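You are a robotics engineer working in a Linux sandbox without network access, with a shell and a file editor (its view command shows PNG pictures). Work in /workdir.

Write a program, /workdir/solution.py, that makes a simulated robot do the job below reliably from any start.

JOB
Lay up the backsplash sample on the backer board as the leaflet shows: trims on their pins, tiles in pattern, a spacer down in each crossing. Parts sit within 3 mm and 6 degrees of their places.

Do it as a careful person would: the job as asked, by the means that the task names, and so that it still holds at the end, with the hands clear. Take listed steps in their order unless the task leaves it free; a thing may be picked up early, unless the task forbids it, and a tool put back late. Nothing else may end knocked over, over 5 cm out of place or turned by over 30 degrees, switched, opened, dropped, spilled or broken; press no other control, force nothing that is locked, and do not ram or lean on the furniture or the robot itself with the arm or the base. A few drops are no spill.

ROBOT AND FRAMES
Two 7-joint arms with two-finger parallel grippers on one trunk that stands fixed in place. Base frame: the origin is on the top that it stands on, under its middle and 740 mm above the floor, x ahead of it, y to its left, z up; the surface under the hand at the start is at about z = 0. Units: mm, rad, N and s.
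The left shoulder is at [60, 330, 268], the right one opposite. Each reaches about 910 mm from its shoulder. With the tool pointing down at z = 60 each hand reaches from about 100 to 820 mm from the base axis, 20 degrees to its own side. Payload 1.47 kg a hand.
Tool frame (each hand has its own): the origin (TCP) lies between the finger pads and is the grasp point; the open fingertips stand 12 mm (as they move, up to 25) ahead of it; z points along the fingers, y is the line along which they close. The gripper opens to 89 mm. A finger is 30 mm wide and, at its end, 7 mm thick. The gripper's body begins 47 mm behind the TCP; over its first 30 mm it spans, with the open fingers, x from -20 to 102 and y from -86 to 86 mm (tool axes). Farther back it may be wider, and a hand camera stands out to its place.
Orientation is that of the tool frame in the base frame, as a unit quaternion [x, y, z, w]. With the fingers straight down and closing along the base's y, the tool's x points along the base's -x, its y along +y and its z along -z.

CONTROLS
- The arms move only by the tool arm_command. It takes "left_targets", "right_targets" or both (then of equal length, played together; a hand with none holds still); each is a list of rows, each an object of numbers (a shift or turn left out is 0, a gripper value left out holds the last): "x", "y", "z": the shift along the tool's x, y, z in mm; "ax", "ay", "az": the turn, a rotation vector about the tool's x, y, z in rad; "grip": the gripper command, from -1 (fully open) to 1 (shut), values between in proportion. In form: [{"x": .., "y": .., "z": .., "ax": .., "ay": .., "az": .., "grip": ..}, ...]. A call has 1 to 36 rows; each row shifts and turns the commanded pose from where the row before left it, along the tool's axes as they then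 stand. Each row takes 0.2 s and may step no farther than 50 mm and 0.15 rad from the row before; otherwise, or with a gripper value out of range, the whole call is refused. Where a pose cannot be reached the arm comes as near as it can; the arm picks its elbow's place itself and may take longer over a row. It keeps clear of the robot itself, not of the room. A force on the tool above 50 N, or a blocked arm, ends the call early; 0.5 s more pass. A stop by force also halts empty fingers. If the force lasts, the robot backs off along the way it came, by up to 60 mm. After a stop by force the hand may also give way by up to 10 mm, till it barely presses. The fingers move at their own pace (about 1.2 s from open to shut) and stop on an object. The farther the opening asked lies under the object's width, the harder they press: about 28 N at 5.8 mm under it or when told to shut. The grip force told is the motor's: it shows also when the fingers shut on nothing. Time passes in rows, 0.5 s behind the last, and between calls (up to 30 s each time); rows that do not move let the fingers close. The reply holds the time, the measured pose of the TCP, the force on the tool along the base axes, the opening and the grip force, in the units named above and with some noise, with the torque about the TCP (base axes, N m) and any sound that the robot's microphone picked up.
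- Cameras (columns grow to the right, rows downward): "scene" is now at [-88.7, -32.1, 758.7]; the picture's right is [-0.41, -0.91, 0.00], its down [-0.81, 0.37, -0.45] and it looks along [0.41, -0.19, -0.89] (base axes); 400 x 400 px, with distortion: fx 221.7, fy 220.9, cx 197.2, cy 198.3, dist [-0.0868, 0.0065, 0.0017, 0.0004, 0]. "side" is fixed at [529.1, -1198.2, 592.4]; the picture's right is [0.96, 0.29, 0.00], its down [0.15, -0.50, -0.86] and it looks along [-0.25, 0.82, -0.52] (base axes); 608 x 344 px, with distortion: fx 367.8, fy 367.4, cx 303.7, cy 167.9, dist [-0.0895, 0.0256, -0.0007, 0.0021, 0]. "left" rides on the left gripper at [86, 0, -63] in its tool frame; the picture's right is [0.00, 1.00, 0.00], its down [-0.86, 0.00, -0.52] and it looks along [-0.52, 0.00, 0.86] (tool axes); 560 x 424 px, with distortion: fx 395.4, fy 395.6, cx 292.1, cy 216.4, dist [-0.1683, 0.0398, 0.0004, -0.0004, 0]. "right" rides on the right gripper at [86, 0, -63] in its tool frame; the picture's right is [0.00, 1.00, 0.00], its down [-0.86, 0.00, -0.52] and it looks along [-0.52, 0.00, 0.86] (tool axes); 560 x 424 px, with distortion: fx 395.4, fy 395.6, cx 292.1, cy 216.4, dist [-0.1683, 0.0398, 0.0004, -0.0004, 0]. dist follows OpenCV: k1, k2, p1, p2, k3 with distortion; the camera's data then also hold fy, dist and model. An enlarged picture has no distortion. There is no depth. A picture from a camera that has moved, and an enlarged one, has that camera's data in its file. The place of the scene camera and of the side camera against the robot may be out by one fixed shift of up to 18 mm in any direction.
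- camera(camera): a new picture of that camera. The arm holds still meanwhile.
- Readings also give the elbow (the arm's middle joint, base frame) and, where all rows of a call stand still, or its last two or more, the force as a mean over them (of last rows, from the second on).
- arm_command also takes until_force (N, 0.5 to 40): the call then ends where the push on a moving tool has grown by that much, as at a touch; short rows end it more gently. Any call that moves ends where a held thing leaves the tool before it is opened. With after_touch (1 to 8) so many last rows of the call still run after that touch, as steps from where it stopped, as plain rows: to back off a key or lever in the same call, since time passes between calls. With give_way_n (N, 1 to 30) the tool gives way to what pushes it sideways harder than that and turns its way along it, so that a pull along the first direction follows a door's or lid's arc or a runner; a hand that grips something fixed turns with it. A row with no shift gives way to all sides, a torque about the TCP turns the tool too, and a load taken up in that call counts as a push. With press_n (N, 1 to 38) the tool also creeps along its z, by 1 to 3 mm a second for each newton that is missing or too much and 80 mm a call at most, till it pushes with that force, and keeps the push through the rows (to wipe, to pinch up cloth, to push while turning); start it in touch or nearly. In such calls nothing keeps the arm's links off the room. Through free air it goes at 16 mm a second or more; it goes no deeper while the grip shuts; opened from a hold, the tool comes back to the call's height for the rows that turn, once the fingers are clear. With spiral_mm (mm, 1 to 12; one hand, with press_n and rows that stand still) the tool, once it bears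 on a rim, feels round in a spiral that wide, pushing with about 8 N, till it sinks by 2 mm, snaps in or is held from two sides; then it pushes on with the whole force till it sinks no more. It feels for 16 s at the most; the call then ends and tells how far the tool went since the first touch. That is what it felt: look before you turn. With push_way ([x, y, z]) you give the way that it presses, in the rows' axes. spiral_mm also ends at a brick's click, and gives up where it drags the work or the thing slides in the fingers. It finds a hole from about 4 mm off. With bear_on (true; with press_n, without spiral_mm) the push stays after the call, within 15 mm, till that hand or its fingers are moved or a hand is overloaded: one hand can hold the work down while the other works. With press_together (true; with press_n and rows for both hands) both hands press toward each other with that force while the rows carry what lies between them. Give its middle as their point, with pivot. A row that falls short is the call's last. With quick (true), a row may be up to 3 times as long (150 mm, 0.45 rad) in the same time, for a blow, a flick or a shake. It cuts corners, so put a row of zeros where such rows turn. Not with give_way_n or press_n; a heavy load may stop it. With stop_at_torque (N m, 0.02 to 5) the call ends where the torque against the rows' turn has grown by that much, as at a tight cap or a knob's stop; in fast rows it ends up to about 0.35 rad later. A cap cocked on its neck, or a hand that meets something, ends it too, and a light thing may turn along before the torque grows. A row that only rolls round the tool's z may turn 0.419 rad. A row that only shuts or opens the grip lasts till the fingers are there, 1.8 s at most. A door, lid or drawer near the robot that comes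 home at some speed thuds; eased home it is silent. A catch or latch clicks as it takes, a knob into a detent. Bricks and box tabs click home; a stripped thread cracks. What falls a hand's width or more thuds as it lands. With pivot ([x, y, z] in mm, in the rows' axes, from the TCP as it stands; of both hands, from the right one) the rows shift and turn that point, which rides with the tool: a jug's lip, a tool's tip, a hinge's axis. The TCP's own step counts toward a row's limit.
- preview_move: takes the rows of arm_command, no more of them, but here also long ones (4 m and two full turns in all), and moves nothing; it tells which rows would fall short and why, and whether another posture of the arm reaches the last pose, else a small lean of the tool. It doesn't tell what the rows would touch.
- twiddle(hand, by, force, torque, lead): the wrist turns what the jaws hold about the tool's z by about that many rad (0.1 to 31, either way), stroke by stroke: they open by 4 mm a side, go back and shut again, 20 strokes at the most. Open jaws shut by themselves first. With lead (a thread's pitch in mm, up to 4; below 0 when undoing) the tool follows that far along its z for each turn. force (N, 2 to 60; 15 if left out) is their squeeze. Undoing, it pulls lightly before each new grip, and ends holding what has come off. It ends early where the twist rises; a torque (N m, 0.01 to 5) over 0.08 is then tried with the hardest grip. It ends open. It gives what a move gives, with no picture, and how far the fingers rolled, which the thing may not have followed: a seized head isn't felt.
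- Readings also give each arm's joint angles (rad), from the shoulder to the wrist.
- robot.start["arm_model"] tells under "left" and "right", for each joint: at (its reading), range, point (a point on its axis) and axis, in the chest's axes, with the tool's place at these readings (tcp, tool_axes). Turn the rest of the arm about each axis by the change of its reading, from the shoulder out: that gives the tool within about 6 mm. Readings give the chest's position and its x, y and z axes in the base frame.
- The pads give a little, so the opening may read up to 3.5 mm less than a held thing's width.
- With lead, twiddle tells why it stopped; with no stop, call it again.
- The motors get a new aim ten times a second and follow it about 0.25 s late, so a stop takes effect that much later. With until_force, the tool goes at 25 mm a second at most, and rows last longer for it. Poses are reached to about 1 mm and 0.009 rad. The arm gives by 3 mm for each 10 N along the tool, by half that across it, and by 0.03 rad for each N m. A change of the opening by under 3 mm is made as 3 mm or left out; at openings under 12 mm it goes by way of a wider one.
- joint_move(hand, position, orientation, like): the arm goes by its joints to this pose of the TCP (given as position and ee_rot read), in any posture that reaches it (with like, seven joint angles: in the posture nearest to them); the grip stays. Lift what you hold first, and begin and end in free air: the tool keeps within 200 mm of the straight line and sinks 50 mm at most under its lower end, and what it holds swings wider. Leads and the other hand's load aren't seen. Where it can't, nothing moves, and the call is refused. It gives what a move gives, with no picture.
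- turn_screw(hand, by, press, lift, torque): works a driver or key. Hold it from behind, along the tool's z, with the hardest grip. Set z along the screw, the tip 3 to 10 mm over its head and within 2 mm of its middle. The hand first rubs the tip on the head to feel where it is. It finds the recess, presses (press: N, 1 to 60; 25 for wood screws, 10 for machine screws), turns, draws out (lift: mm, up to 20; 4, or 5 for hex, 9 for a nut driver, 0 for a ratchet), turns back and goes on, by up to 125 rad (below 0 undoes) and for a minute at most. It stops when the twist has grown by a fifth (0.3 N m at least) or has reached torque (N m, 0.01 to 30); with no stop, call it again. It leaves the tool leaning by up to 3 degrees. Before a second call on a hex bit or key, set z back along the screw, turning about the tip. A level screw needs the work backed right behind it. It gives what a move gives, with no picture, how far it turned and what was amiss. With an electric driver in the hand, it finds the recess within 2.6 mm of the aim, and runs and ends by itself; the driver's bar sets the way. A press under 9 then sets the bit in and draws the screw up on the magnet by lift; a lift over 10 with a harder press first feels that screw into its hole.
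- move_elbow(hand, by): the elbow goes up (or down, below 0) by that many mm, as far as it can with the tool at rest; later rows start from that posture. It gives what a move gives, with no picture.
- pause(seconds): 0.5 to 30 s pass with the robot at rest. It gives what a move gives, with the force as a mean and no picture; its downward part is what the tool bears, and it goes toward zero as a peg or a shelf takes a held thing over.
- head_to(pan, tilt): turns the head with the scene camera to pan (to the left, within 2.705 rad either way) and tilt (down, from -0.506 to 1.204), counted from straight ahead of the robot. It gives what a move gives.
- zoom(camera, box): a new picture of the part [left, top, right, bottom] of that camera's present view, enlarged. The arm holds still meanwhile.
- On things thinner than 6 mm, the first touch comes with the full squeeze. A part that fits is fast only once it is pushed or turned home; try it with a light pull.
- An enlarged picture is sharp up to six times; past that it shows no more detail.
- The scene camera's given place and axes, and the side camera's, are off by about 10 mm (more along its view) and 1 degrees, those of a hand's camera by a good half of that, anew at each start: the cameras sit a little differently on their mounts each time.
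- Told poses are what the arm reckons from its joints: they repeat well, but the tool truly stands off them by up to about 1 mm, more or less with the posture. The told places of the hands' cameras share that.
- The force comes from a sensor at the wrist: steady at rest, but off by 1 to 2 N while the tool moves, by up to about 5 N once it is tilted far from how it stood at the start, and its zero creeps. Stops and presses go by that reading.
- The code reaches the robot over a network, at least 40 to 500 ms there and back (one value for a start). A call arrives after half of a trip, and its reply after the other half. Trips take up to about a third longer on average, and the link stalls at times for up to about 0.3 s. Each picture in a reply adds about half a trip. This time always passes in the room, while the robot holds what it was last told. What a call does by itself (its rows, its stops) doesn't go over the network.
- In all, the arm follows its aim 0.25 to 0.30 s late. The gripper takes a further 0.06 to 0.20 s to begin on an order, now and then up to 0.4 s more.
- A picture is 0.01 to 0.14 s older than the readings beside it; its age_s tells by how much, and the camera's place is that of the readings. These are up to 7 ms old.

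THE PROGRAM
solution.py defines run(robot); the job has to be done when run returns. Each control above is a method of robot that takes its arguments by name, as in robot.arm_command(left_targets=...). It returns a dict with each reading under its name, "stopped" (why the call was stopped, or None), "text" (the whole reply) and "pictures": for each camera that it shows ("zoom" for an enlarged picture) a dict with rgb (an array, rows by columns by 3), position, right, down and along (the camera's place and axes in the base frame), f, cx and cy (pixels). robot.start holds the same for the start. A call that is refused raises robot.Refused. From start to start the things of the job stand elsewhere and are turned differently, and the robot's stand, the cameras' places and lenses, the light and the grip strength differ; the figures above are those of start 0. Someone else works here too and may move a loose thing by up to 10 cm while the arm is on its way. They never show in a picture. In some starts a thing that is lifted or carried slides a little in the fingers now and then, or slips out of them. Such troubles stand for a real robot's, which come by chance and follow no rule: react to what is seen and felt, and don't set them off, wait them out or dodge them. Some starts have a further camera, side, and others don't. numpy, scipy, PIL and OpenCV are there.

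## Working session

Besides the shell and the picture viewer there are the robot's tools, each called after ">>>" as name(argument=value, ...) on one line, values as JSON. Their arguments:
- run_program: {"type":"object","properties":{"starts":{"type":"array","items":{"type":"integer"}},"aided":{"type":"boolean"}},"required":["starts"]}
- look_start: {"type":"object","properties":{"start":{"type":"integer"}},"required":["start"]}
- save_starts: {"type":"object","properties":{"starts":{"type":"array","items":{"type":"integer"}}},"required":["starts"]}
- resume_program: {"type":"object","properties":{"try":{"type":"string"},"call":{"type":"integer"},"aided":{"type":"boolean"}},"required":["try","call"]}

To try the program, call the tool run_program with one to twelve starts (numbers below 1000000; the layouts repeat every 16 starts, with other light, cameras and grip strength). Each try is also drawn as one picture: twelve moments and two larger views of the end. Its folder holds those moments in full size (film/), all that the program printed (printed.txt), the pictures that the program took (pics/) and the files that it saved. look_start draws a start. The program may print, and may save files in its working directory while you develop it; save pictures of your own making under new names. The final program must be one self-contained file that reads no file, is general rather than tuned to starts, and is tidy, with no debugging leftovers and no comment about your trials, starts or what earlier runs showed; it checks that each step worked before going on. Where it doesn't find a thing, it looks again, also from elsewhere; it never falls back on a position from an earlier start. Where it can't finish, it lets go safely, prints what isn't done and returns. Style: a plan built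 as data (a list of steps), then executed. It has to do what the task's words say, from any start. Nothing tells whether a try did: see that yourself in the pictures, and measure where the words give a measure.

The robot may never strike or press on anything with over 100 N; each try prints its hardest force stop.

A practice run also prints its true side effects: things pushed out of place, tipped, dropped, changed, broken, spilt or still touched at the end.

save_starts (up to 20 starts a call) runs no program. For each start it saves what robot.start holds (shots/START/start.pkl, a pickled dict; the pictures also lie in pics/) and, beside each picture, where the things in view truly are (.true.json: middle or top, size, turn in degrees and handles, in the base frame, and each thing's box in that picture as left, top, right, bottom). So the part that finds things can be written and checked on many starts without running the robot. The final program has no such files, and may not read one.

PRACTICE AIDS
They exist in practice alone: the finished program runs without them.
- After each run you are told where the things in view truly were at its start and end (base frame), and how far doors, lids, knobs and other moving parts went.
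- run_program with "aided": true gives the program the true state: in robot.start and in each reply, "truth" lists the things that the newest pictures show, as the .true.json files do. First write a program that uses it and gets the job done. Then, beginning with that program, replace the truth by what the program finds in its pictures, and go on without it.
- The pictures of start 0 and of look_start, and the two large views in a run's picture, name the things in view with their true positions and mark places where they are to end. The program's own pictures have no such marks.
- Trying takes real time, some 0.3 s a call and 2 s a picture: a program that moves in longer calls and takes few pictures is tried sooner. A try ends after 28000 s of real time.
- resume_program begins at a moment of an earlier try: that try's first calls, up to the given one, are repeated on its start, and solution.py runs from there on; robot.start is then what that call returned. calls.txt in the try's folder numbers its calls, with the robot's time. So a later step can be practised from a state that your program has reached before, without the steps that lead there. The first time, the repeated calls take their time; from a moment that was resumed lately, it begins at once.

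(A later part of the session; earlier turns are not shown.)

```bash
cd /workdir && wc -l src/* && cat src/p2_things.py src/p3_vision.py
```

```text
   236 src/p1_geometry.py
   155 src/p2_things.py
   224 src/p3_vision.py
   256 src/p4_arm.py
   235 src/p5_mover.py
   400 src/p6_bench.py
   265 src/p7_handler.py
   267 src/p8_job.py
  2038 total
# -------------------------------------------------------------------------- the things and the plan

@dataclass(eq=False)
class Kind:
    """A sort of part.  Its frame lies in the middle of its underside, x along its length."""
    name: str
    body: Solid
    model: Model
    tint: np.ndarray
    hue: tuple                  # ranges of log(red / green) and log(green / blue) against grey
    width: float                # between the finger pads
    tip_height: float           # of the fingertips over its underside, when it is held
    shifts: tuple               # how far from its middle, toward the camera, it may be gripped
    probes: np.ndarray = None
    symmetry: float = PI
    sides: int = 2              # the number of ways round that the hand can take it
    leans: tuple = (0,)         # of the hand that takes it, about the line between the pads

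    @property
    def is_spacer(self):
        return self.probes is None

    @property
    def height(self):
        return 2 * self.body.half[2]

    def footprint(self, margin, z=0.0):
        """Points all over its underside, widened by the margin."""
        return lattice(*(np.linspace(-half, half, int(half / 3) + 2) for half in self.body.half[:2] + margin), (z,))


def tile_kind(name, width, tint, hue):
    half, tint = width / 2, np.array(tint)
    glaze = block((51.9, half - 0.1, 5.3), (51.9, half - 0.1, 7.9), (50.8, half - 1.2, 9))
    return Kind(name, box(52, half, 0, 9), Model(outline(glaze, tint, 3)), tint, hue, width, 0.6,
                (0, 15, -15, 30), rim_probes(52, half, 3, 5, 9))


def trim_kind():
    body, tint = box(98, 8, 0, 12), np.array([0, 3.0, -3.0])
    holes = [outline(drum((3.85, 11.9), (3.85, 12)).at(pose(x)), (-0.6, -0.6, 0), 1) for x in (-70, 70)]
    return Kind("trim", body, Model(np.concatenate([outline(body, tint, 3), *holes])), tint,
                ((0.0, 0.45), (0.39, 2.0)), 16, 1.2, (5, 20, 35), rim_probes(98, 8, 3, 13, 11))


def spacer_kind(name, body, lie, **grip):
    """A cross of blades under a flange and a knob.  The roll of a fallen one's blades is left open."""
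    blade, tint = block((11, 0.75, 0), (11, 1.5, 2.3), (11, 1.5, 9)), np.array([1.4, -1.4, 0])
    head = [drum((11, 9), (11, 10.5)), drum((7, 10), (7, 26.6), (5.6, 28))]
    cross = [blade, blade.at(pose(yaw=PI / 2))]
    drawn, plain = (head, [drum((11, 0), (11, 9))]) if tilt(lie) else (cross + head, [])
    model = Model(np.concatenate([outline(lump.at(lie), tint, 1) for lump in drawn]),
                  [lump.at(lie).as_backdrop() for lump in drawn + plain])
    return Kind(name, body, model, tint, ((0.55, 3.0), (-0.4, 0.4)), 14, **grip)


GREEN = tile_kind("green tile", 50, (-3.5, 3.5, 0), ((-0.7, -0.11), (0.03, 0.45)))
WHITE = tile_kind("white tile", 50, (0, 0, 2.2), ((-0.08, 0.07), (-0.1, 0.1)))
LINER = tile_kind("blue liner", 34, (-1.8, 0, 1.8), ((-1.5, -0.04), (-1.2, -0.14)))
TRIM = trim_kind()
SPACER = spacer_kind("spacer", box(11, 11, 0, 28), pose(),
                     tip_height=11.6, shifts=(0,), symmetry=PI / 2, sides=8, leans=(0, 0.22, -0.22))
ON_ITS_SIDE = pose(-2.75, 0, 10.67) @ pitched(1.815) @ pose(z=-10.5)        # on the rims of flange and knob
FALLEN = spacer_kind("fallen spacer", box(15.6, 11, 0, 24), ON_ITS_SIDE,
                     tip_height=1.2, shifts=(12.5,), symmetry=2 * PI, sides=1, leans=(-0.28,))
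RIGHTED = pose(9.5) @ pitched(0.35) @ pose(-9.5) @ inverse(ON_ITS_SIDE)     # let go like this, it rocks upright
KINDS = (GREEN, WHITE, LINER, TRIM, SPACER)

# The board's frame lies on the table under its middle, x along the batten and y away from it.
BOARD_TOP = 12.0
SLAB = block((185, 115, 0), (185, 115, 11), (184, 114, BOARD_TOP))
BATTEN = block((160, 9, 11), (160, 9, 18), (159.2, 8.2, 19)).at(pose(y=-104))
NOT_WOOD = np.array([-2.8, 0, 2.8])
WOOD_HUE = ((0.07, 0.26), (0.14, 0.36))
INK = np.array([-4.0, -4.0, -4.0])
BOARD_SKETCH = np.concatenate(
    [[mark for mark in outline(SLAB, NOT_WOOD, 5) if mark[0, 1] > -110 or abs(mark[0, 0]) > 165],
     [mark for mark in outline(BATTEN, -NOT_WOOD, 6) if mark[0, 1] > -97 or abs(mark[0, 0]) > 159]]
    + [drawn_line((-157, y, BOARD_TOP), (157, y, BOARD_TOP), INK, 4) for y in (-43, 11, 49, 103)]
    + [drawn_line((x, -88, BOARD_TOP), (x, 104, BOARD_TOP), INK, 4) for x in (-54, 54)])
BOARD_PROBES = np.array(
    [pair for pair in rim_probes(185, 115, 6, 14, 20) if pair[1, 1] > -115]
    + [[(x, -88), (x, -104)] for x in range(-150, 151, 20)]
    + [[(s * 174, y), (s * 146, y)] for s in (-1, 1) for y in (-101, -104, -107, -110)])

# The leaflet is a card that leans back on a foot; its frame lies in the middle of its lower edge.
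CARD = box(212, 150, -3, 0).at(twist([0, 75, 130, PI / 3, 0, 0]))
CARD_FOOT = box(213, 50, 0, 165).at(pose(y=150))
CARD_MODEL = Model(np.array([mark for mark in outline(CARD, NOT_WOOD, 8) if mark[0, 2] < 90]))
LEAFLET_SHAPE = Solid(np.vstack([lattice((-222, 222), (-8, 205), (-1,)), lattice((-222, 222), (145, 160), (272,))]))
LEAFLET_PROBES = np.array(
    [[(x, 7), (x, -7)] for x in range(-200, 201, 20)]
    + [[(s * 202, y), (s * 222, y)] for s in (-1, 1) for y in (3, 6, 9, 12)])

JOINT = 4.0
FINGER_ROOM = 15.0


@dataclass(frozen=True)
class Step:
    """One part and its place on the board."""
    name: str
    kind: Kind
    x: float
    y: float
    yaw: float = 0.0
    lead: float = 0.0           # a tile is set down this far out, for the finger, and pushed home
    then_check: bool = False    # whether the whole board is looked over after this step

    @property
    def place(self):
        return pose(self.x, self.y, BOARD_TOP, self.yaw)


def row(number, y, ends, middle, lead=FINGER_ROOM - JOINT):
    places = (("left", -108.2, ends), ("right", 108.2, ends), ("middle", 0, middle))
    return [Step(f"{side} {kind.name} of row {number}", kind, x, y, lead=lead) for side, x, kind in places]


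def checked(*steps):
    return [*steps[:-1], replace(steps[-1], then_check=True)]


PLAN = [
    Step("left trim", TRIM, -169.4, 3, PI / 2),
    Step("right trim", TRIM, 169.4, 3, PI / 2),
    *checked(*row(1, -69.9, ends=WHITE, middle=GREEN, lead=FINGER_ROOM),
             *row(2, -15.7, ends=GREEN, middle=WHITE),
             *row(3, 30.5, ends=LINER, middle=LINER),
             *row(4, 76.7, ends=WHITE, middle=GREEN)),
    *checked(*(Step(f"{side} spacer over row {number}", SPACER, x, y)
               for number, y in ((1, -42.8), (2, 11.4), (3, 49.6)) for side, x in (("left", -54), ("right", 54)))),
]


@dataclass(eq=False)
class Part:
    kind: Kind
    at: np.ndarray
    seen_from: float = np.inf   # the camera's distance when it was measured

    @property
    def solid(self):
        return self.kind.body.at(self.at)

    def may_be(self, kind, at):
        """Whether something of that kind at that pose has to be this part."""
        overlaps = self.solid.distance(at[:3, 3]) < 3 and abs((at - self.at)[2, 3]) < 3
        return kind.width == self.kind.width and (overlaps or apart(at, self.at) < 20)


class Setback(Exception):
    """Something did not go as meant; the step may be tried again."""


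# -------------------------------------------------------------------------------------- vision

def spread(x, y, z, roll, pitch, yaw):
    """How far a guessed pose may be out, in mm and degrees."""
    return np.array([x, y, z, *np.radians([roll, pitch, yaw])])


def settle(errors, spreads, scale):
    """Robust least squares for changes that are expected to be within spreads of zero."""
    change = np.zeros(len(spreads))
    steps = np.eye(len(spreads)) * 1e-3
    for _ in range(4):
        now = errors(change * spreads)
        slope = np.array([errors((change + step) * spreads) - now for step in steps]).T * 1e3
        move = np.zeros(len(spreads))
        for _ in range(4):
            weighted = slope.T / (1 + ((now + slope @ move) / scale) ** 2) ** 2
            move = -np.linalg.solve(weighted @ slope + np.eye(len(spreads)), weighted @ now + change)
        change += move
        if np.abs(slope @ move).max(initial=0) < 0.5:
            break
    return change * spreads


def strongest(profiles, is_line, offsets, expected, reaches, least):
    """Where each profile falls (or, for a line, peaks) most within reach; not a number if nowhere."""
    response = np.where(is_line[:, None], -gaussian_filter1d(profiles, 2.2, order=2) * 20,
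                        -gaussian_filter1d(profiles, 2.0, order=1) * 7)
    before, peak, after = response[:, :-2], response[:, 1:-1], response[:, 2:]
    distance = np.abs(offsets[1:-1] - np.reshape(expected, (-1, 1))) / reaches[:, None]
    merit = np.minimum(peak, 1.2) * (1 - 0.4 * distance)
    merit *= (peak > least) & (peak >= before) & (peak > after) & (distance <= 1)
    best = np.arange(len(merit)), merit.argmax(axis=1)
    bend = np.minimum(before[best] - 2 * peak[best] + after[best], -1e-9)
    return np.where(merit[best] > 0, offsets[1:-1][best[1]] + 0.25 * (before[best] - after[best]) / bend, np.nan)


@dataclass
class Match:
    """The marks of a sketch that were found in a picture."""
    points: np.ndarray
    pixels: np.ndarray
    normals: np.ndarray
    in_view: int


@dataclass
class Fit:
    at: np.ndarray
    match: Match
    hits: int
    pinning: int                # the hits that would tell of a shift in the way that shows least

    @property
    def support(self):
        return self.hits / max(self.match.in_view, 1)

    @property
    def merit(self):
        return 2 * self.hits - self.match.in_view


class Picture:
    """A hand camera's picture, with what is needed to measure in it."""

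    def __init__(self, shot, arm):
        self.arm = arm
        self.rgb = shot["rgb"]
        self.told = frame_of(shot["position"], [shot["right"], shot["down"], shot["along"]])
        self.focal = np.array([shot["f"], shot.get("fy", shot["f"])])
        self.centre = np.array([shot["cx"], shot["cy"]])
        self.lens = shot.get("dist", np.zeros(5))
        self.tool = arm.tool
        self.fingers = [finger.at(arm.tool) for finger in finger_shapes(arm.opening)]
        self.logs = np.log(self.rgb.astype(np.float32) + 3)

    @property
    def camera(self):
        return self.told @ self.arm.mount

    @property
    def eye(self):
        return self.camera[:3, 3]

    def pixels(self, points, camera=None):
        local = apply(inverse(self.camera if camera is None else camera), points)
        depth = np.maximum(local[..., 2], 1e-3)
        x, y = np.clip(local[..., 0] / depth, -1.3, 1.3), np.clip(local[..., 1] / depth, -1.3, 1.3)
        k1, k2, p1, p2, k3 = self.lens
        r2 = x * x + y * y
        gain = 1 + r2 * (k1 + r2 * (k2 + r2 * k3))
        bent = [x * gain + 2 * p1 * x * y + p2 * (r2 + 2 * x * x),
                y * gain + 2 * p2 * x * y + p1 * (r2 + 2 * y * y)]
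        return np.stack(bent, axis=-1) * self.focal + self.centre

    def shows(self, points, solids=()):
        pixels, eye = self.pixels(points), self.eye
        shown = ((pixels > 4) & (pixels < np.array(self.rgb.shape[1::-1]) - 5)).all(axis=-1)
        for solid in (*self.fingers, *solids):
            shown[shown] = ~solid.hides(eye, points[shown])
        return shown

    def sample(self, pixels):
        pixels = pixels.astype(np.float32)
        return cv2.remap(self.logs, pixels[..., 0], pixels[..., 1], cv2.INTER_LINEAR,
                         borderMode=cv2.BORDER_REPLICATE)

    def tones(self, points):
        """The logarithms of the colours at the points, counted from the board's grey."""
        return self.sample(self.pixels(points)[None])[0] - self.arm.grey

    def match(self, model, at, reach, solids):
        """Look for the model's visible marks within reach of where they are expected."""
        marks, eye = placed_sketch(at, model.sketch), self.eye
        facing = np.einsum("nfk,nk->nf", marks[:, 2:4], eye - marks[:, 0]) > 0
        keep = facing[:, 0] != facing[:, 1]
        keep[keep] = self.shows(marks[keep, 0], solids)
        for body in model.bodies:
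            keep[keep] = ~body.at(at).hides(eye, marks[keep, 0])
        if not keep.any():
            return Match(np.zeros((0, 3)), np.zeros((0, 2)), np.zeros((0, 2)), 0)
        points, ways, first, second, tints = marks[keep].transpose(1, 0, 2)
        is_line = norm(first + second) < 1e-6
        outward = unit(np.cross(ways, points - eye))
        outward *= np.where(((first + second) * outward).sum(axis=1) < 0, -1, 1)[:, None]
        pixels = self.pixels(points)
        along = unit(self.pixels(points + 0.1 * ways) - pixels)
        normals = along[:, ::-1] * (-1, 1)
        per_mm = ((self.pixels(points + 0.1 * outward) - pixels) * normals).sum(axis=1) * 10
        normals *= np.sign(per_mm)[:, None]
        reaches = np.clip(reach * np.abs(per_mm), 1.5, 40)
        offsets = np.arange(-np.ceil(reaches.max()) - 4, np.ceil(reaches.max()) + 4.1, 0.5)
        across = pixels[:, None] + normals[:, None] * offsets[:, None]
        slide = along[:, None] * np.where(is_line, 1.6, 0.5)[:, None, None]
        colours = np.mean([self.sample(across + k * slide) for k in range(-2, 3)], axis=0)
        # Edges are picked in the logarithms, which do not mind the light, and placed in plain colours,
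        # where blur favours neither side.
        rough = strongest(np.einsum("nsk,nk->ns", colours, tints), is_line, offsets, 0, reaches, 0.28)
        rows = np.flatnonzero(np.isfinite(rough))
        middle = colours[rows, np.searchsorted(offsets, rough[rows])]
        plain = np.einsum("nsk,nk->ns", np.exp(colours[rows] - middle[:, None]), tints[rows])
        fine = strongest(plain, is_line[rows], offsets, rough[rows], np.full(len(rows), 2.0), 0.1)
        found = pixels[rows] + normals[rows] * np.where(np.isfinite(fine), fine, rough[rows])[:, None]
        return Match(model.sketch[keep, 0][rows], found, normals[rows], len(points))

    def errors(self, match, at, camera=None):
        return ((self.pixels(apply(at, match.points), camera) - match.pixels) * match.normals).sum(axis=1)

    def fit(self, model, guess, spreads, reach, solids=(), pivot=None):
        """The pose near the guess at which the model agrees best with the picture.

        The spreads hold in the axes of the pivot, which is the thing's own frame if left out.
        """
        pivot = guess if pivot is None else pivot
        rest = inverse(pivot) @ guess
        per_mm = self.focal[0] / norm(guess[:3, 3] - self.eye)
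        at = guess
        for width in (reach, reach / 2, reach / 4, 1.0):
            match = self.match(model, at, max(width, 1.0), solids)
            change = settle(lambda c: self.errors(match, pivot @ twist(c) @ rest),
                            spreads, max(1.2, width * per_mm))
            at = pivot @ twist(change) @ rest
        hit, *shifted = [np.abs(self.errors(match, at @ shift)) < max(1.4, 0.5 * per_mm)
                         for shift in (pose(), pose(x=3), pose(y=3))]
        return Fit(at, match, hit.sum(), min((hit & ~still).sum() for still in shifted))


def has_hue(tones, hue):
    (least_red, most_red), (least_yellow, most_yellow) = hue
    red, yellow = tones[..., 0] - tones[..., 1], tones[..., 1] - tones[..., 2]
    return (red > least_red) & (red < most_red) & (yellow > least_yellow) & (yellow < most_yellow)


class TopView:
    """A picture as seen from straight above, on the plane z, in cells of the given size."""

    def __init__(self, picture, z, cell, solids):
        eye, way = picture.eye, picture.camera[:3, 2]
        half = 1.15 * (eye[2] - z)
        middle = eye + way * (z - eye[2]) / way[2]
        steps = np.arange(-half, half, cell)
        self.cell = cell
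        self.points = middle + np.stack(np.meshgrid(steps, steps, [0.0], indexing="ij"), axis=-1)[:, :, 0]
        self.valid = picture.shows(self.points, solids)
        self.tones = cv2.GaussianBlur(picture.sample(picture.pixels(self.points)), (0, 0), 0.8)
        self.tones -= picture.arm.grey

    def scan(self, probes, tint, seeds, yaws, least):
        """Poses, best first, at which the tint falls between the probes' points, with their scores."""
        margin = int(norm(probes).max() / self.cell) + 2
        values = np.pad(np.where(self.valid, self.tones @ tint, np.nan), margin, constant_values=np.nan)
        stride, values = values.shape[1], values.ravel().astype(np.float32)
        cells = np.argwhere(seeds)
        cells = cells[cells.sum(axis=1) % 2 == 0]
        if not len(cells):
            return []
        starts = ((cells + margin) @ (stride, 1))[:, None]
        scores = []
        for yaw in yaws:
            offsets = np.rint(probes @ pose(yaw=yaw)[:2, :2].T / self.cell).astype(int) @ (stride, 1)
            fall = np.clip(values[starts + offsets[:, 0]] - values[starts + offsets[:, 1]], 0, 1)
            scores.append(np.where(np.isnan(fall), 0.15, fall).mean(axis=1))
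        best_yaw, scores = np.argmax(scores, axis=0), np.max(scores, axis=0)
        points, found = self.points[cells[:, 0], cells[:, 1]], []
        while scores.max() > least:
            best = scores.argmax()
            at = pose(*points[best, :2], 0, yaws[best_yaw[best]])
            found.append((at, scores[best]))
            scores[(np.abs(apply(inverse(at), points)[:, :2]) < np.abs(probes).max(axis=(0, 1))).all(axis=1)] = 0
        return found

    def guesses(self, kind):
        """Rough poses of the parts of a kind."""
        coloured = (has_hue(self.tones, kind.hue) & self.valid).astype(np.uint8)
        if kind.probes is not None:
            window = round(30 / self.cell)
            seeds = cv2.blur(coloured.astype(np.float32), (window, window)) > 0.3
            yaws = np.arange(0, PI, 3.6 / kind.body.half[0])
            return [at for at, _ in self.scan(kind.probes, kind.tint, seeds, yaws, 0.52)]
        count, labels = cv2.connectedComponents(coloured)
        blobs = [self.points[labels == label] for label in range(1, count)]
        return [pose(*blob.mean(axis=0)[:2]) for blob in blobs if 180 < len(blob) * self.cell ** 2 < 2200]
```

```bash
cd /workdir && cat src/p6_bench.py
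```

```text
# ---------------------------------------------------------------------------- knowing the bench

SURVEY_HEIGHT = 315.0
LYING_FLAT = spread(8, 8, 0.5, 0.2, 0.2, 8)
PROPPED_UP = spread(8, 8, 3, 5, 4, 8)


class Bench(Mover):
    """Finds the board, the leaflet and the loose parts, and keeps track of them."""

    def __init__(self, robot):
        super().__init__(robot)
        self.board = None
        self.leaflet = None
        self.loose = []
        self.laid = {}              # step: its part's pose in the board's frame
        self.viewpoints = []
        self.cells = None           # points all over the bench round the board
        self.is_table = None        # at which of them the table's wood has been seen

    def low_things(self, but=None):
        solids = [part.solid for part in self.loose if part is not but]
        return solids + self.board_solids(self.board) if self.board is not None else solids

    def board_solids(self, board):
        laid = [step.kind.body.at(board @ at) for step, at in self.laid.items()]
        return [SLAB.at(board), BATTEN.at(board), *laid]

    def spacer_solids(self):
        laid = [SPACER.body.at(self.board @ at) for step, at in self.laid.items() if step.kind is SPACER]
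        return laid + [part.solid for part in self.loose if part.kind.is_spacer]

    def on_board(self, part):
        return SLAB.at(self.board).distance(apply(at_height(level(part.at), 1), part.kind.footprint(-3))).min() == 0

    @staticmethod
    def ground(points, solids):
        """The height of the highest of the solids under each point."""
        middle = points.mean(axis=0)
        reach = norm(points - middle).max() + 40
        return np.max([np.zeros(len(points)),
                       *(solid.top(points) for solid in solids if solid.distance(middle) < reach)], axis=0)

    def resting(self, kind, at, solids):
        """The pose in which a part comes to rest at this place, on the table and the solids."""
        spots = kind.footprint(-2)
        heights = self.ground(apply(level(at), spots), solids)
        if np.ptp(heights) < 1:
            return at_height(level(at), heights.max())
        rise_x, rise_y, z = linprog((0, 0, 1), -(spots + (0, 0, 1)), -heights, bounds=(None, None)).x
        return at_height(level(at), z) @ twist([0, 0, 0, *np.arctan([rise_y, -rise_x]), 0])

    def screens(self):
        """The tall things that stand in the way of a view."""
        solids = [*HEAD_POST, *(arm.column_shape for arm in self.arms)]
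        return solids if self.leaflet is None else [*solids, LEAFLET_SHAPE.at(self.leaflet)]

    # Choosing views.

    def look_at(self, points, height, weights=None, arm=None, yaw=None):
        """Take a picture, from a place not used before, that shows as many of the points as can be."""
        weights = np.ones(len(points)) if weights is None else weights
        points, weights = points[weights > 0], weights[weights > 0]
        yaws = np.arange(12) * PI / 6 if yaw is None else yaw + np.array([-0.6, -0.3, 0, 0.3, 0.6])
        lows, highs = points.min(axis=0) - 250, points.max(axis=0) + 250
        places = lattice(*(np.arange(lows[k], highs[k], height / 6 + 10) for k in (0, 1)), yaws)
        radii = [norm(places[:, :2] - each.base) for each in ([arm] if arm else self.arms)]
        places = places[np.any([(radius > 230) & (radius < 740 - height / 3.3) for radius in radii], axis=0)]
        places = places[places[:, 0] > -80]
        for used_by, used in self.viewpoints:
            if arm in (None, used_by) and abs(used[2, 3] - height) < 40:
                places = places[(norm(places[:, :2] - used[:2, 3]) > 70)
                                | (np.abs(wrap(places[:, 2] - heading(used))) > 0.7)]
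        ahead = np.stack([np.cos(places[:, 2]), np.sin(places[:, 2])], axis=1)
        aside, eyes, drop = ahead[:, ::-1] * (-1, 1), places[:, :2] + 86 * ahead, height + 64
        back = ((eyes * ahead).sum(axis=1)[:, None] - ahead @ points[:, :2].T) / drop
        side = np.abs((eyes * aside).sum(axis=1)[:, None] - aside @ points[:, :2].T) / drop
        worth = np.clip(np.minimum(np.minimum(back * 10, (1 - back) * 6), (0.58 + 0.3 * back - side) * 6), 0, 1)
        routes = []
        for k in np.argsort(worth @ weights)[::-1][:250]:
            hidden = np.any([solid.hides((*eyes[k], drop), points) for solid in self.screens()], axis=0)
            tool = pose(*places[k, :2], height, places[k, 2]) @ FINGERS_DOWN
            routes.append(Route([tool], WIDEST, -(worth[k] * ~hidden) @ weights, arm))
        best = min((route.cost for route in routes), default=0)
        route = self.enter([replace(route, cost=-12 * route.cost / best) for route in routes if route.cost < 0])
        if route is None:
            return None
        self.viewpoints.append((route.arm, route.stops[0]))
        return route.arm.picture()

    def sweep(self, points, height, weights=None, most=16):
        """Pictures from one place after another till all the points have been seen."""
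        weights = np.ones(len(points)) if weights is None else weights.copy()
        for _ in range(most):
            picture = self.look_at(points, height, weights) if weights.max() > 0.05 else None
            if picture is None:
                return
            yield picture
            shown = [picture.shows(points + shift, self.screens()) & (norm(points - picture.eye) < 1.5 * picture.eye[2])
                     for shift in lattice((-25, 25), (-25, 25), (0,))]
            weights *= np.where(np.all(shown, axis=0), 0, np.where(np.any(shown, axis=0), 0.3, 0.93))

    # The board.

    def spot_board(self, picture):
        """The board's rough pose in a picture and how sure that is."""
        view = TopView(picture, BOARD_TOP, 5, self.screens())
        grey = has_hue(view.tones, ((-0.14, 0.11), (-0.14, 0.13))) & view.valid
        seeds = cv2.blur((grey | ~view.valid).astype(np.float32), (31, 31)) > (0.0 if self.laid else 0.8)
        seeds &= cv2.blur(grey.astype(np.float32), (61, 61)) > 0.1
        found = view.scan(BOARD_PROBES, NOT_WOOD, seeds, np.arange(0, 2 * PI, 0.05), 0.45)
        return found[0] if found else (None, 0)

    def board_points(self, board):
        return apply(board, lattice(np.linspace(-215, 215, 11), np.linspace(-145, 145, 7), (BOARD_TOP,)))

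    def find_board(self):
        front = lattice(np.arange(100, 701, 50), np.arange(-600, 601, 50), (0,))
        weights = np.exp(-(norm(front - (330, 0, 0)) / 500) ** 2)
        for picture in itertools.chain(self.sweep(front, SAFE_HEIGHT, weights), self.sweep(front, SAFE_HEIGHT)):
            board, sureness = self.spot_board(picture)
            for _ in range(2):
                if board is not None and sureness < 0.8:
                    picture = self.look_at(self.board_points(board), SAFE_HEIGHT)
                    board, sureness = self.spot_board(picture) if picture else (None, 0)
            if sureness > 0.72:
                self.board = board
                return
        raise Setback("the board was not found")

    def fit_board(self, picture, guess, spreads, reach, covers=()):
        """Fit the board together with the parts that are laid on it."""
        bodies, sketch = self.board_solids(np.eye(4)), BOARD_SKETCH
        for body in bodies[2:]:
            sketch = sketch[body.distance(sketch[:, 0]) > 4.5]
        sketch = np.concatenate([sketch] + [placed_sketch(at, laid.kind.model.sketch)
                                            for laid, at in self.laid.items() if laid.kind is not SPACER])
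        solids = [*self.screens(), *(solid.grown(3) for solid in (*covers, *(p.solid for p in self.loose)))]
        return picture.fit(Model(sketch, bodies), guess, spreads, reach, solids, pivot=picture.tool)

    def calibrate(self, arm, views):
        """Work out from pictures of the board how the hand's camera sits, and where the board is."""
        def errors(change):
            board = self.board @ pose(change[6], change[7], 0, change[8])
            return np.concatenate([picture.errors(match, board, picture.told @ twist(own) @ twist(change[:6]))
                                   for (picture, match), own in zip(views, change[9:].reshape(-1, 6))])

        spreads = np.concatenate([spread(6, 6, 8, 0.6, 0.6, 0.6), (15, 15, 0.05),
                                  *[spread(0.5, 0.5, 0.5, 0.08, 0.08, 0.08)] * len(views)])
        change = settle(errors, spreads, 20)
        arm.mount, arm.board = twist(change[:6]), self.board @ pose(change[6], change[7], 0, change[8])

    def learn_camera(self, arm, views, height, yaws):
        """Add views of the board to an arm's calibration.  Gives their pictures."""
        pictures = []
        for yaw in yaws:
            picture = self.look_at(self.board_points(self.board), height, arm=arm, yaw=yaw)
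            if picture is None:
                continue
            pictures.append(picture)
            guess = self.board if arm.board is None else arm.board
            loose = spread(8, 8, 6, 0.8, 0.8, 1.5) / (1 if len(views) < 2 else 2)
            fit = self.fit_board(picture, guess, loose, 16 if len(views) < 2 else 8)
            if fit.hits < 40 or fit.support < 0.35:
                continue
            face = apply(fit.at, lattice(np.linspace(-170, 170, 25), np.linspace(-80, 100, 13), (BOARD_TOP,)))
            face = face[picture.shows(face, self.screens())]
            if not views and len(face):
                arm.grey = arm.grey + np.median(picture.tones(face), axis=0)
            views.append((picture, fit.match))
            self.calibrate(arm, views)
        return pictures

    def register(self, picture, covers=()):
        """The board's pose as this very picture shows it."""
        fit = self.fit_board(picture, picture.arm.board, spread(1.2, 1.2, 0.8, 0.25, 0.25, 0.4), 3.5, covers)
        if fit.support < 0.4 and fit.match.in_view > 25:
            raise Setback("the board is not where it was")
        return fit.at

    def refind_board(self):
        """Follow the board to where it has been moved."""
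        before = self.board
        self.find_board()
        for height, reach in ((SAFE_HEIGHT, 16), (160, 6)):
            self.add_to_worktop(self.board_points(self.board))
            picture = self.look_at(self.board_points(self.board), height)
            fit = picture and self.fit_board(picture, self.board, spread(8, 8, 1, 0.2, 0.2, 3), reach)
            if not fit or fit.support < 0.4:
                self.board = before
                raise Setback("the board was not found again")
            self.board = at_height(level(fit.at), 0)
        for arm in self.arms:
            arm.board = self.board @ inverse(before) @ arm.board

    # The leaflet.

    def find_leaflet(self, pictures):
        """Find the card's lower edge behind the board; from then on the hands may go low."""
        behind = apply(self.board, lattice(np.arange(-340, 341, 40), (170, 210, 250), (0,)))
        yaws = heading(self.board) + np.arange(-0.4, 0.41, 0.02)
        more = (self.look_at(behind, SAFE_HEIGHT, arm=pictures[0].arm) for _ in range(8))
        fits = []
        for picture in filter(None, itertools.chain(pictures, more)):
            view = TopView(picture, 3, 4, self.screens())
            local = apply(inverse(self.board), view.points)
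            seeds = (np.abs(local[..., 0]) < 260) & (np.abs(local[..., 1] - 250) < 110)
            for guess, _ in view.scan(LEAFLET_PROBES, NOT_WOOD, seeds, yaws, 0.5)[:1]:
                fit = picture.fit(CARD_MODEL, guess, spread(10, 5, 0.3, 0.1, 0.1, 2), 14, self.screens())
                corners = picture.shows(apply(fit.at, lattice((-225, 225), (0,), (0,))), self.screens())
                fits.append((fit.merit * (1 + corners.sum()), fit.at))
                behind = apply(fit.at, lattice(np.linspace(-260, 260, 9), (-30, 30), (0,)))
            if fits and fits[-1][0] > 125:
                break
        if not fits:
            raise Setback("the leaflet was not found")
        self.leaflet = max(fits, key=lambda entry: entry[0])[1]
        self.tall += [CARD.at(self.leaflet), CARD_FOOT.at(self.leaflet)]
        self.add_to_worktop(self.board_points(self.board))

    # The loose parts.

    def surroundings(self, kind, guess):
        """The board and the parts other than the one of this kind at the guess; the latter also by themselves."""
        others = [part for part in self.loose if not part.may_be(kind, guess)]
        others += [Part(step.kind, self.board @ at) for step, at in self.laid.items()]
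        return [SLAB.at(self.board), BATTEN.at(self.board), *(part.solid for part in others)], others

    def sound_fit(self, picture, kind, guess, starts, spreads, known):
        """The best fit from the starts that is well seen, rests on something and has the kind's colour."""
        solids, others = self.surroundings(kind, guess)
        screens = self.screens() + solids
        twins = [part.solid.grown(1.5).as_backdrop() for part in others if part.kind.hue == kind.hue]
        sight = apply(guess, (0, 0, kind.height)) - picture.eye
        starts = [pose(*sight[:2] * (start - guess)[2, 3] / sight[2]) @ start for start in starts]
        for fit in sorted((picture.fit(kind.model, start, spreads, 7, screens + twins) for start in starts),
                          key=lambda each: abs((each.at - guess)[2, 3]) - each.merit):
            if fit.hits < 18 or fit.pinning < 3 or fit.support < (0.55 if fit.at[2, 3] < 1.5 or known else 0.65):
                continue
            underside = apply(fit.at, kind.footprint(-3))
            sunk = (self.ground(underside, self.board_solids(self.board)) - underside[:, 2]).max()
            afloat = (underside[:, 2] - self.ground(underside, solids)).min()
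            if (sunk < (11 if kind is SPACER else 4) and afloat < 4
                    and (known and kind is not WHITE or self.has_colour(picture, kind, fit.at, screens, known))):
                return fit
        return None

    def propped_poses(self, kind, guess, solids):
        """Poses in which a part near a guessed place may lean on what is round it."""
        if tilt(guess) > 0.02:
            yield guess
        if np.ptp(self.ground(apply(level(guess), kind.footprint(15)), solids)) > 1:
            rest = self.resting(kind, guess, solids)
            yield rest
            for roll, pitch in ((0.25, 0), (0.5, 0), (0, 0.15), (0.25, 0.15), (0.25, -0.15)):
                middle = at_height(level(guess), max(np.sin([abs(pitch), roll]) @ kind.body.half[:2], rest[2, 3]))
                yield from (middle @ twist([0, 0, 0, side * roll, side * pitch, 0]) for side in (-1, 1))

    def measure(self, picture, kind, guess, known):
        """Fit a loose part near a guess.  It counts as propped or fallen only where that clearly shows."""
        def fit_from(as_kind, changes):
            starts = [at_height(level(guess), floor) @ change for floor in floors for change in changes]
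            return self.sound_fit(picture, as_kind, guess, starts, LYING_FLAT, known)

        solids = self.surroundings(kind, guess)[0]
        heights = self.ground(apply(level(guess), kind.footprint(-2)), solids).round()
        floors = {heights.min(), np.median(heights)} if kind.is_spacer else {heights.min()}
        kind = SPACER if kind.is_spacer else kind
        fit = fit_from(kind, [pose(yaw=k * PI / 10) for k in range(5 if kind is SPACER else 1)])
        if kind is not SPACER and (fit is None or fit.pinning < 8):         # its ends may lie out of reach
            fit = fit_from(kind, [pose(x) for x in range(-36, 37, 12)])
        if fit is None or fit.support < 0.88:
            if kind is SPACER:
                odd = fit_from(FALLEN, [pose(yaw=k * PI / 6) for k in range(12)])
            else:
                odd = self.sound_fit(picture, kind, guess, self.propped_poses(kind, guess, solids), PROPPED_UP, known)
            if odd and (fit is None or odd.support > fit.support + 0.12):
                if kind is not SPACER:
                    return Part(kind, odd.at, norm(odd.at[:3, 3] - picture.eye))
                kind, fit = FALLEN, odd
        if fit is None:
            return None
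        floor = min(floors, key=lambda z: abs(z - fit.at[2, 3]))
        return Part(kind, at_height(level(fit.at), floor), norm(fit.at[:3, 3] - picture.eye))

    @staticmethod
    def has_colour(picture, kind, at, solids, known):
        face = apply(at, kind.footprint(-4, kind.height - 14 * kind.is_spacer))
        shown = picture.shows(face, solids)
        if shown.mean() < (0.1 if known else 0.4):
            return False
        tones = picture.tones(face[shown])
        if kind is WHITE:       # the board has its hue, but is darker
            return has_hue(tones, kind.hue).mean() > 0.6 and (at[2, 3] < 1.5 or tones.mean() > 0.2)
        return has_hue(tones, kind.hue).mean() > 0.25

    def guesses(self, picture):
        """Kinds and rough poses of what looks like parts: on the table, and of lacking kinds on the board."""
        for z, kinds in ((0, KINDS), (15, self.lacking() if self.laid else ())):
            view = kinds and TopView(picture, z + 10, 2.0, self.screens())
            for kind in kinds:
                for guess in view.guesses(kind):
                    place = guess[:3, 3]
                    from_board = SLAB.at(self.board).distance(place)
                    wanted = from_board < 40 if z else from_board > 0 and norm(self.cells - place).min() < 30
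                    if wanted and norm(place - picture.eye) < 1.7 * picture.eye[2]:
                        yield kind, at_height(guess, z + 10 - kind.height if kind is not SPACER else z)

    def is_laid(self, kind, at):
        return any(step.kind.width == kind.width and apart(at, self.board @ laid) < (18 if step.kind is kind else 8)
                   for step, laid in self.laid.items())

    def note(self, picture, wanted=None):
        """Bring the list of loose parts up to date with a picture, which has to show the wanted part."""
        shown = picture.shows(self.cells, self.screens() + self.board_solids(self.board))
        self.is_table |= shown & has_hue(picture.tones(self.cells), WOOD_HUE)
        found = []
        for kind, guess in itertools.chain([(wanted.kind, wanted.at)] if wanted else [], self.guesses(picture)):
            if self.is_laid(kind, guess) or any(apart(guess, part.at) < 10 for part in found):
                continue
            fresh = self.measure(picture, kind, guess, wanted is not None and guess is wanted.at)
            if fresh and not (self.is_laid(kind, fresh.at)
                              or any(apart(fresh.at, part.at) < 14 or part.may_be(kind, fresh.at) for part in found)):
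                found.append(fresh)
        kind = wanted and wanted.kind
        for part in list(self.loose):
            fresh = [each for each in found if part.may_be(each.kind, each.at)]
            if fresh:
                self.merge(part, fresh[0], part is wanted)
                found.remove(fresh[0])
            elif part is wanted or self.is_gone(picture, part):
                self.loose.remove(part)
        for part in found:
            if not self.on_board(part) or part.kind.hue in [each.hue for each in self.lacking()]:
                self.loose.append(part)
                self.add_to_worktop(apply(part.at, part.kind.footprint(0)))
        if wanted and (wanted not in self.loose or wanted.kind is not kind):
            raise Setback(f"the {kind.name} is not where it was")

    @staticmethod
    def merge(part, fresh, wanted):
        if fresh.kind is GREEN or fresh.seen_from < 220:        # a glint can make green look white from afar
            part.kind = fresh.kind
        if wanted or fresh.seen_from < 1.15 * part.seen_from or apart(fresh.at, part.at) > 5:
            part.at, part.seen_from = turned_like(fresh.at, part.at, part.kind.symmetry), fresh.seen_from

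    def is_gone(self, picture, part):
        """Whether the picture has a good view of a part's place, and the part is not there."""
        points = apply(part.at, part.kind.footprint(3, part.kind.height))
        near = norm(part.at[:3, 3] - picture.eye) < min(max(1.1 * part.seen_from, 230), 1.4 * picture.eye[2])
        return (near and picture.shows(points, self.screens() + self.low_things(part)).mean() > 0.9
                and self.measure(picture, part.kind, part.at, False) is None)

    def open_steps(self):
        return [step for step in PLAN if step not in self.laid]

    def lacking(self):
        needed = [step.kind for step in self.open_steps()]
        have = [SPACER if part.kind is FALLEN else part.kind for part in self.loose]
        return [kind for kind in KINDS if have.count(kind) < needed.count(kind)]

    def search(self, kinds, near=None):
        """Look over the bench, first round a place if one is given, till no part of these kinds is lacking."""
        free = np.min([solid.distance(self.cells) for solid in (*self.screens(), SLAB.at(self.board))], axis=0) > 0
        weights = free * np.exp(-(norm(self.cells - self.board[:3, 3]) / 550) ** 2)
        sweeps = [self.sweep(self.cells, height, weights) for height in (SURVEY_HEIGHT, 0.7 * SURVEY_HEIGHT)]
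        if near is not None:
            self.viewpoints = []
            around = lattice(np.arange(-120, 121, 30), np.arange(-120, 121, 30), (0,))
            sweeps.insert(0, self.sweep(around[norm(around) < 125] + (*near[:2], 0), 200, most=3))
        pictures = itertools.chain(*sweeps)
        while set(self.lacking()) & set(kinds):
            picture = next(pictures, None)
            if picture is None:
                return
            self.note(picture)

    def survey(self):
        for arm in self.arms:
            self.withdraw(arm, SAFE_HEIGHT)
        for arm in sorted(self.arms, key=lambda each: -abs(each.polar(each.tool)[1])):
            self.park(arm)
        self.find_board()
        self.cells = apply(self.board, lattice(np.arange(-600, 601, 40), np.arange(-440, 441, 40), (0,)))
        self.is_table = np.zeros(len(self.cells), bool)
        pictures = []
        for arm in sorted(self.arms, key=lambda each: each.polar(self.board)[0]):
            views, outward = [], arm.polar(self.board)[1]
            pictures += self.learn_camera(arm, views, SAFE_HEIGHT, outward + np.array([-1.6, 1.6]))
            if self.leaflet is None:
                self.board = self.board if arm.board is None else arm.board
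                self.find_leaflet(list(pictures))
            pictures += self.learn_camera(arm, views, 160, outward + np.array([2.4, 0.8, -0.8, -2.4]))
            if arm.board is None:
                raise Setback(f"the {arm.side} camera could not be calibrated")
        for picture in pictures:
            self.note(picture)
        self.search(KINDS)
```

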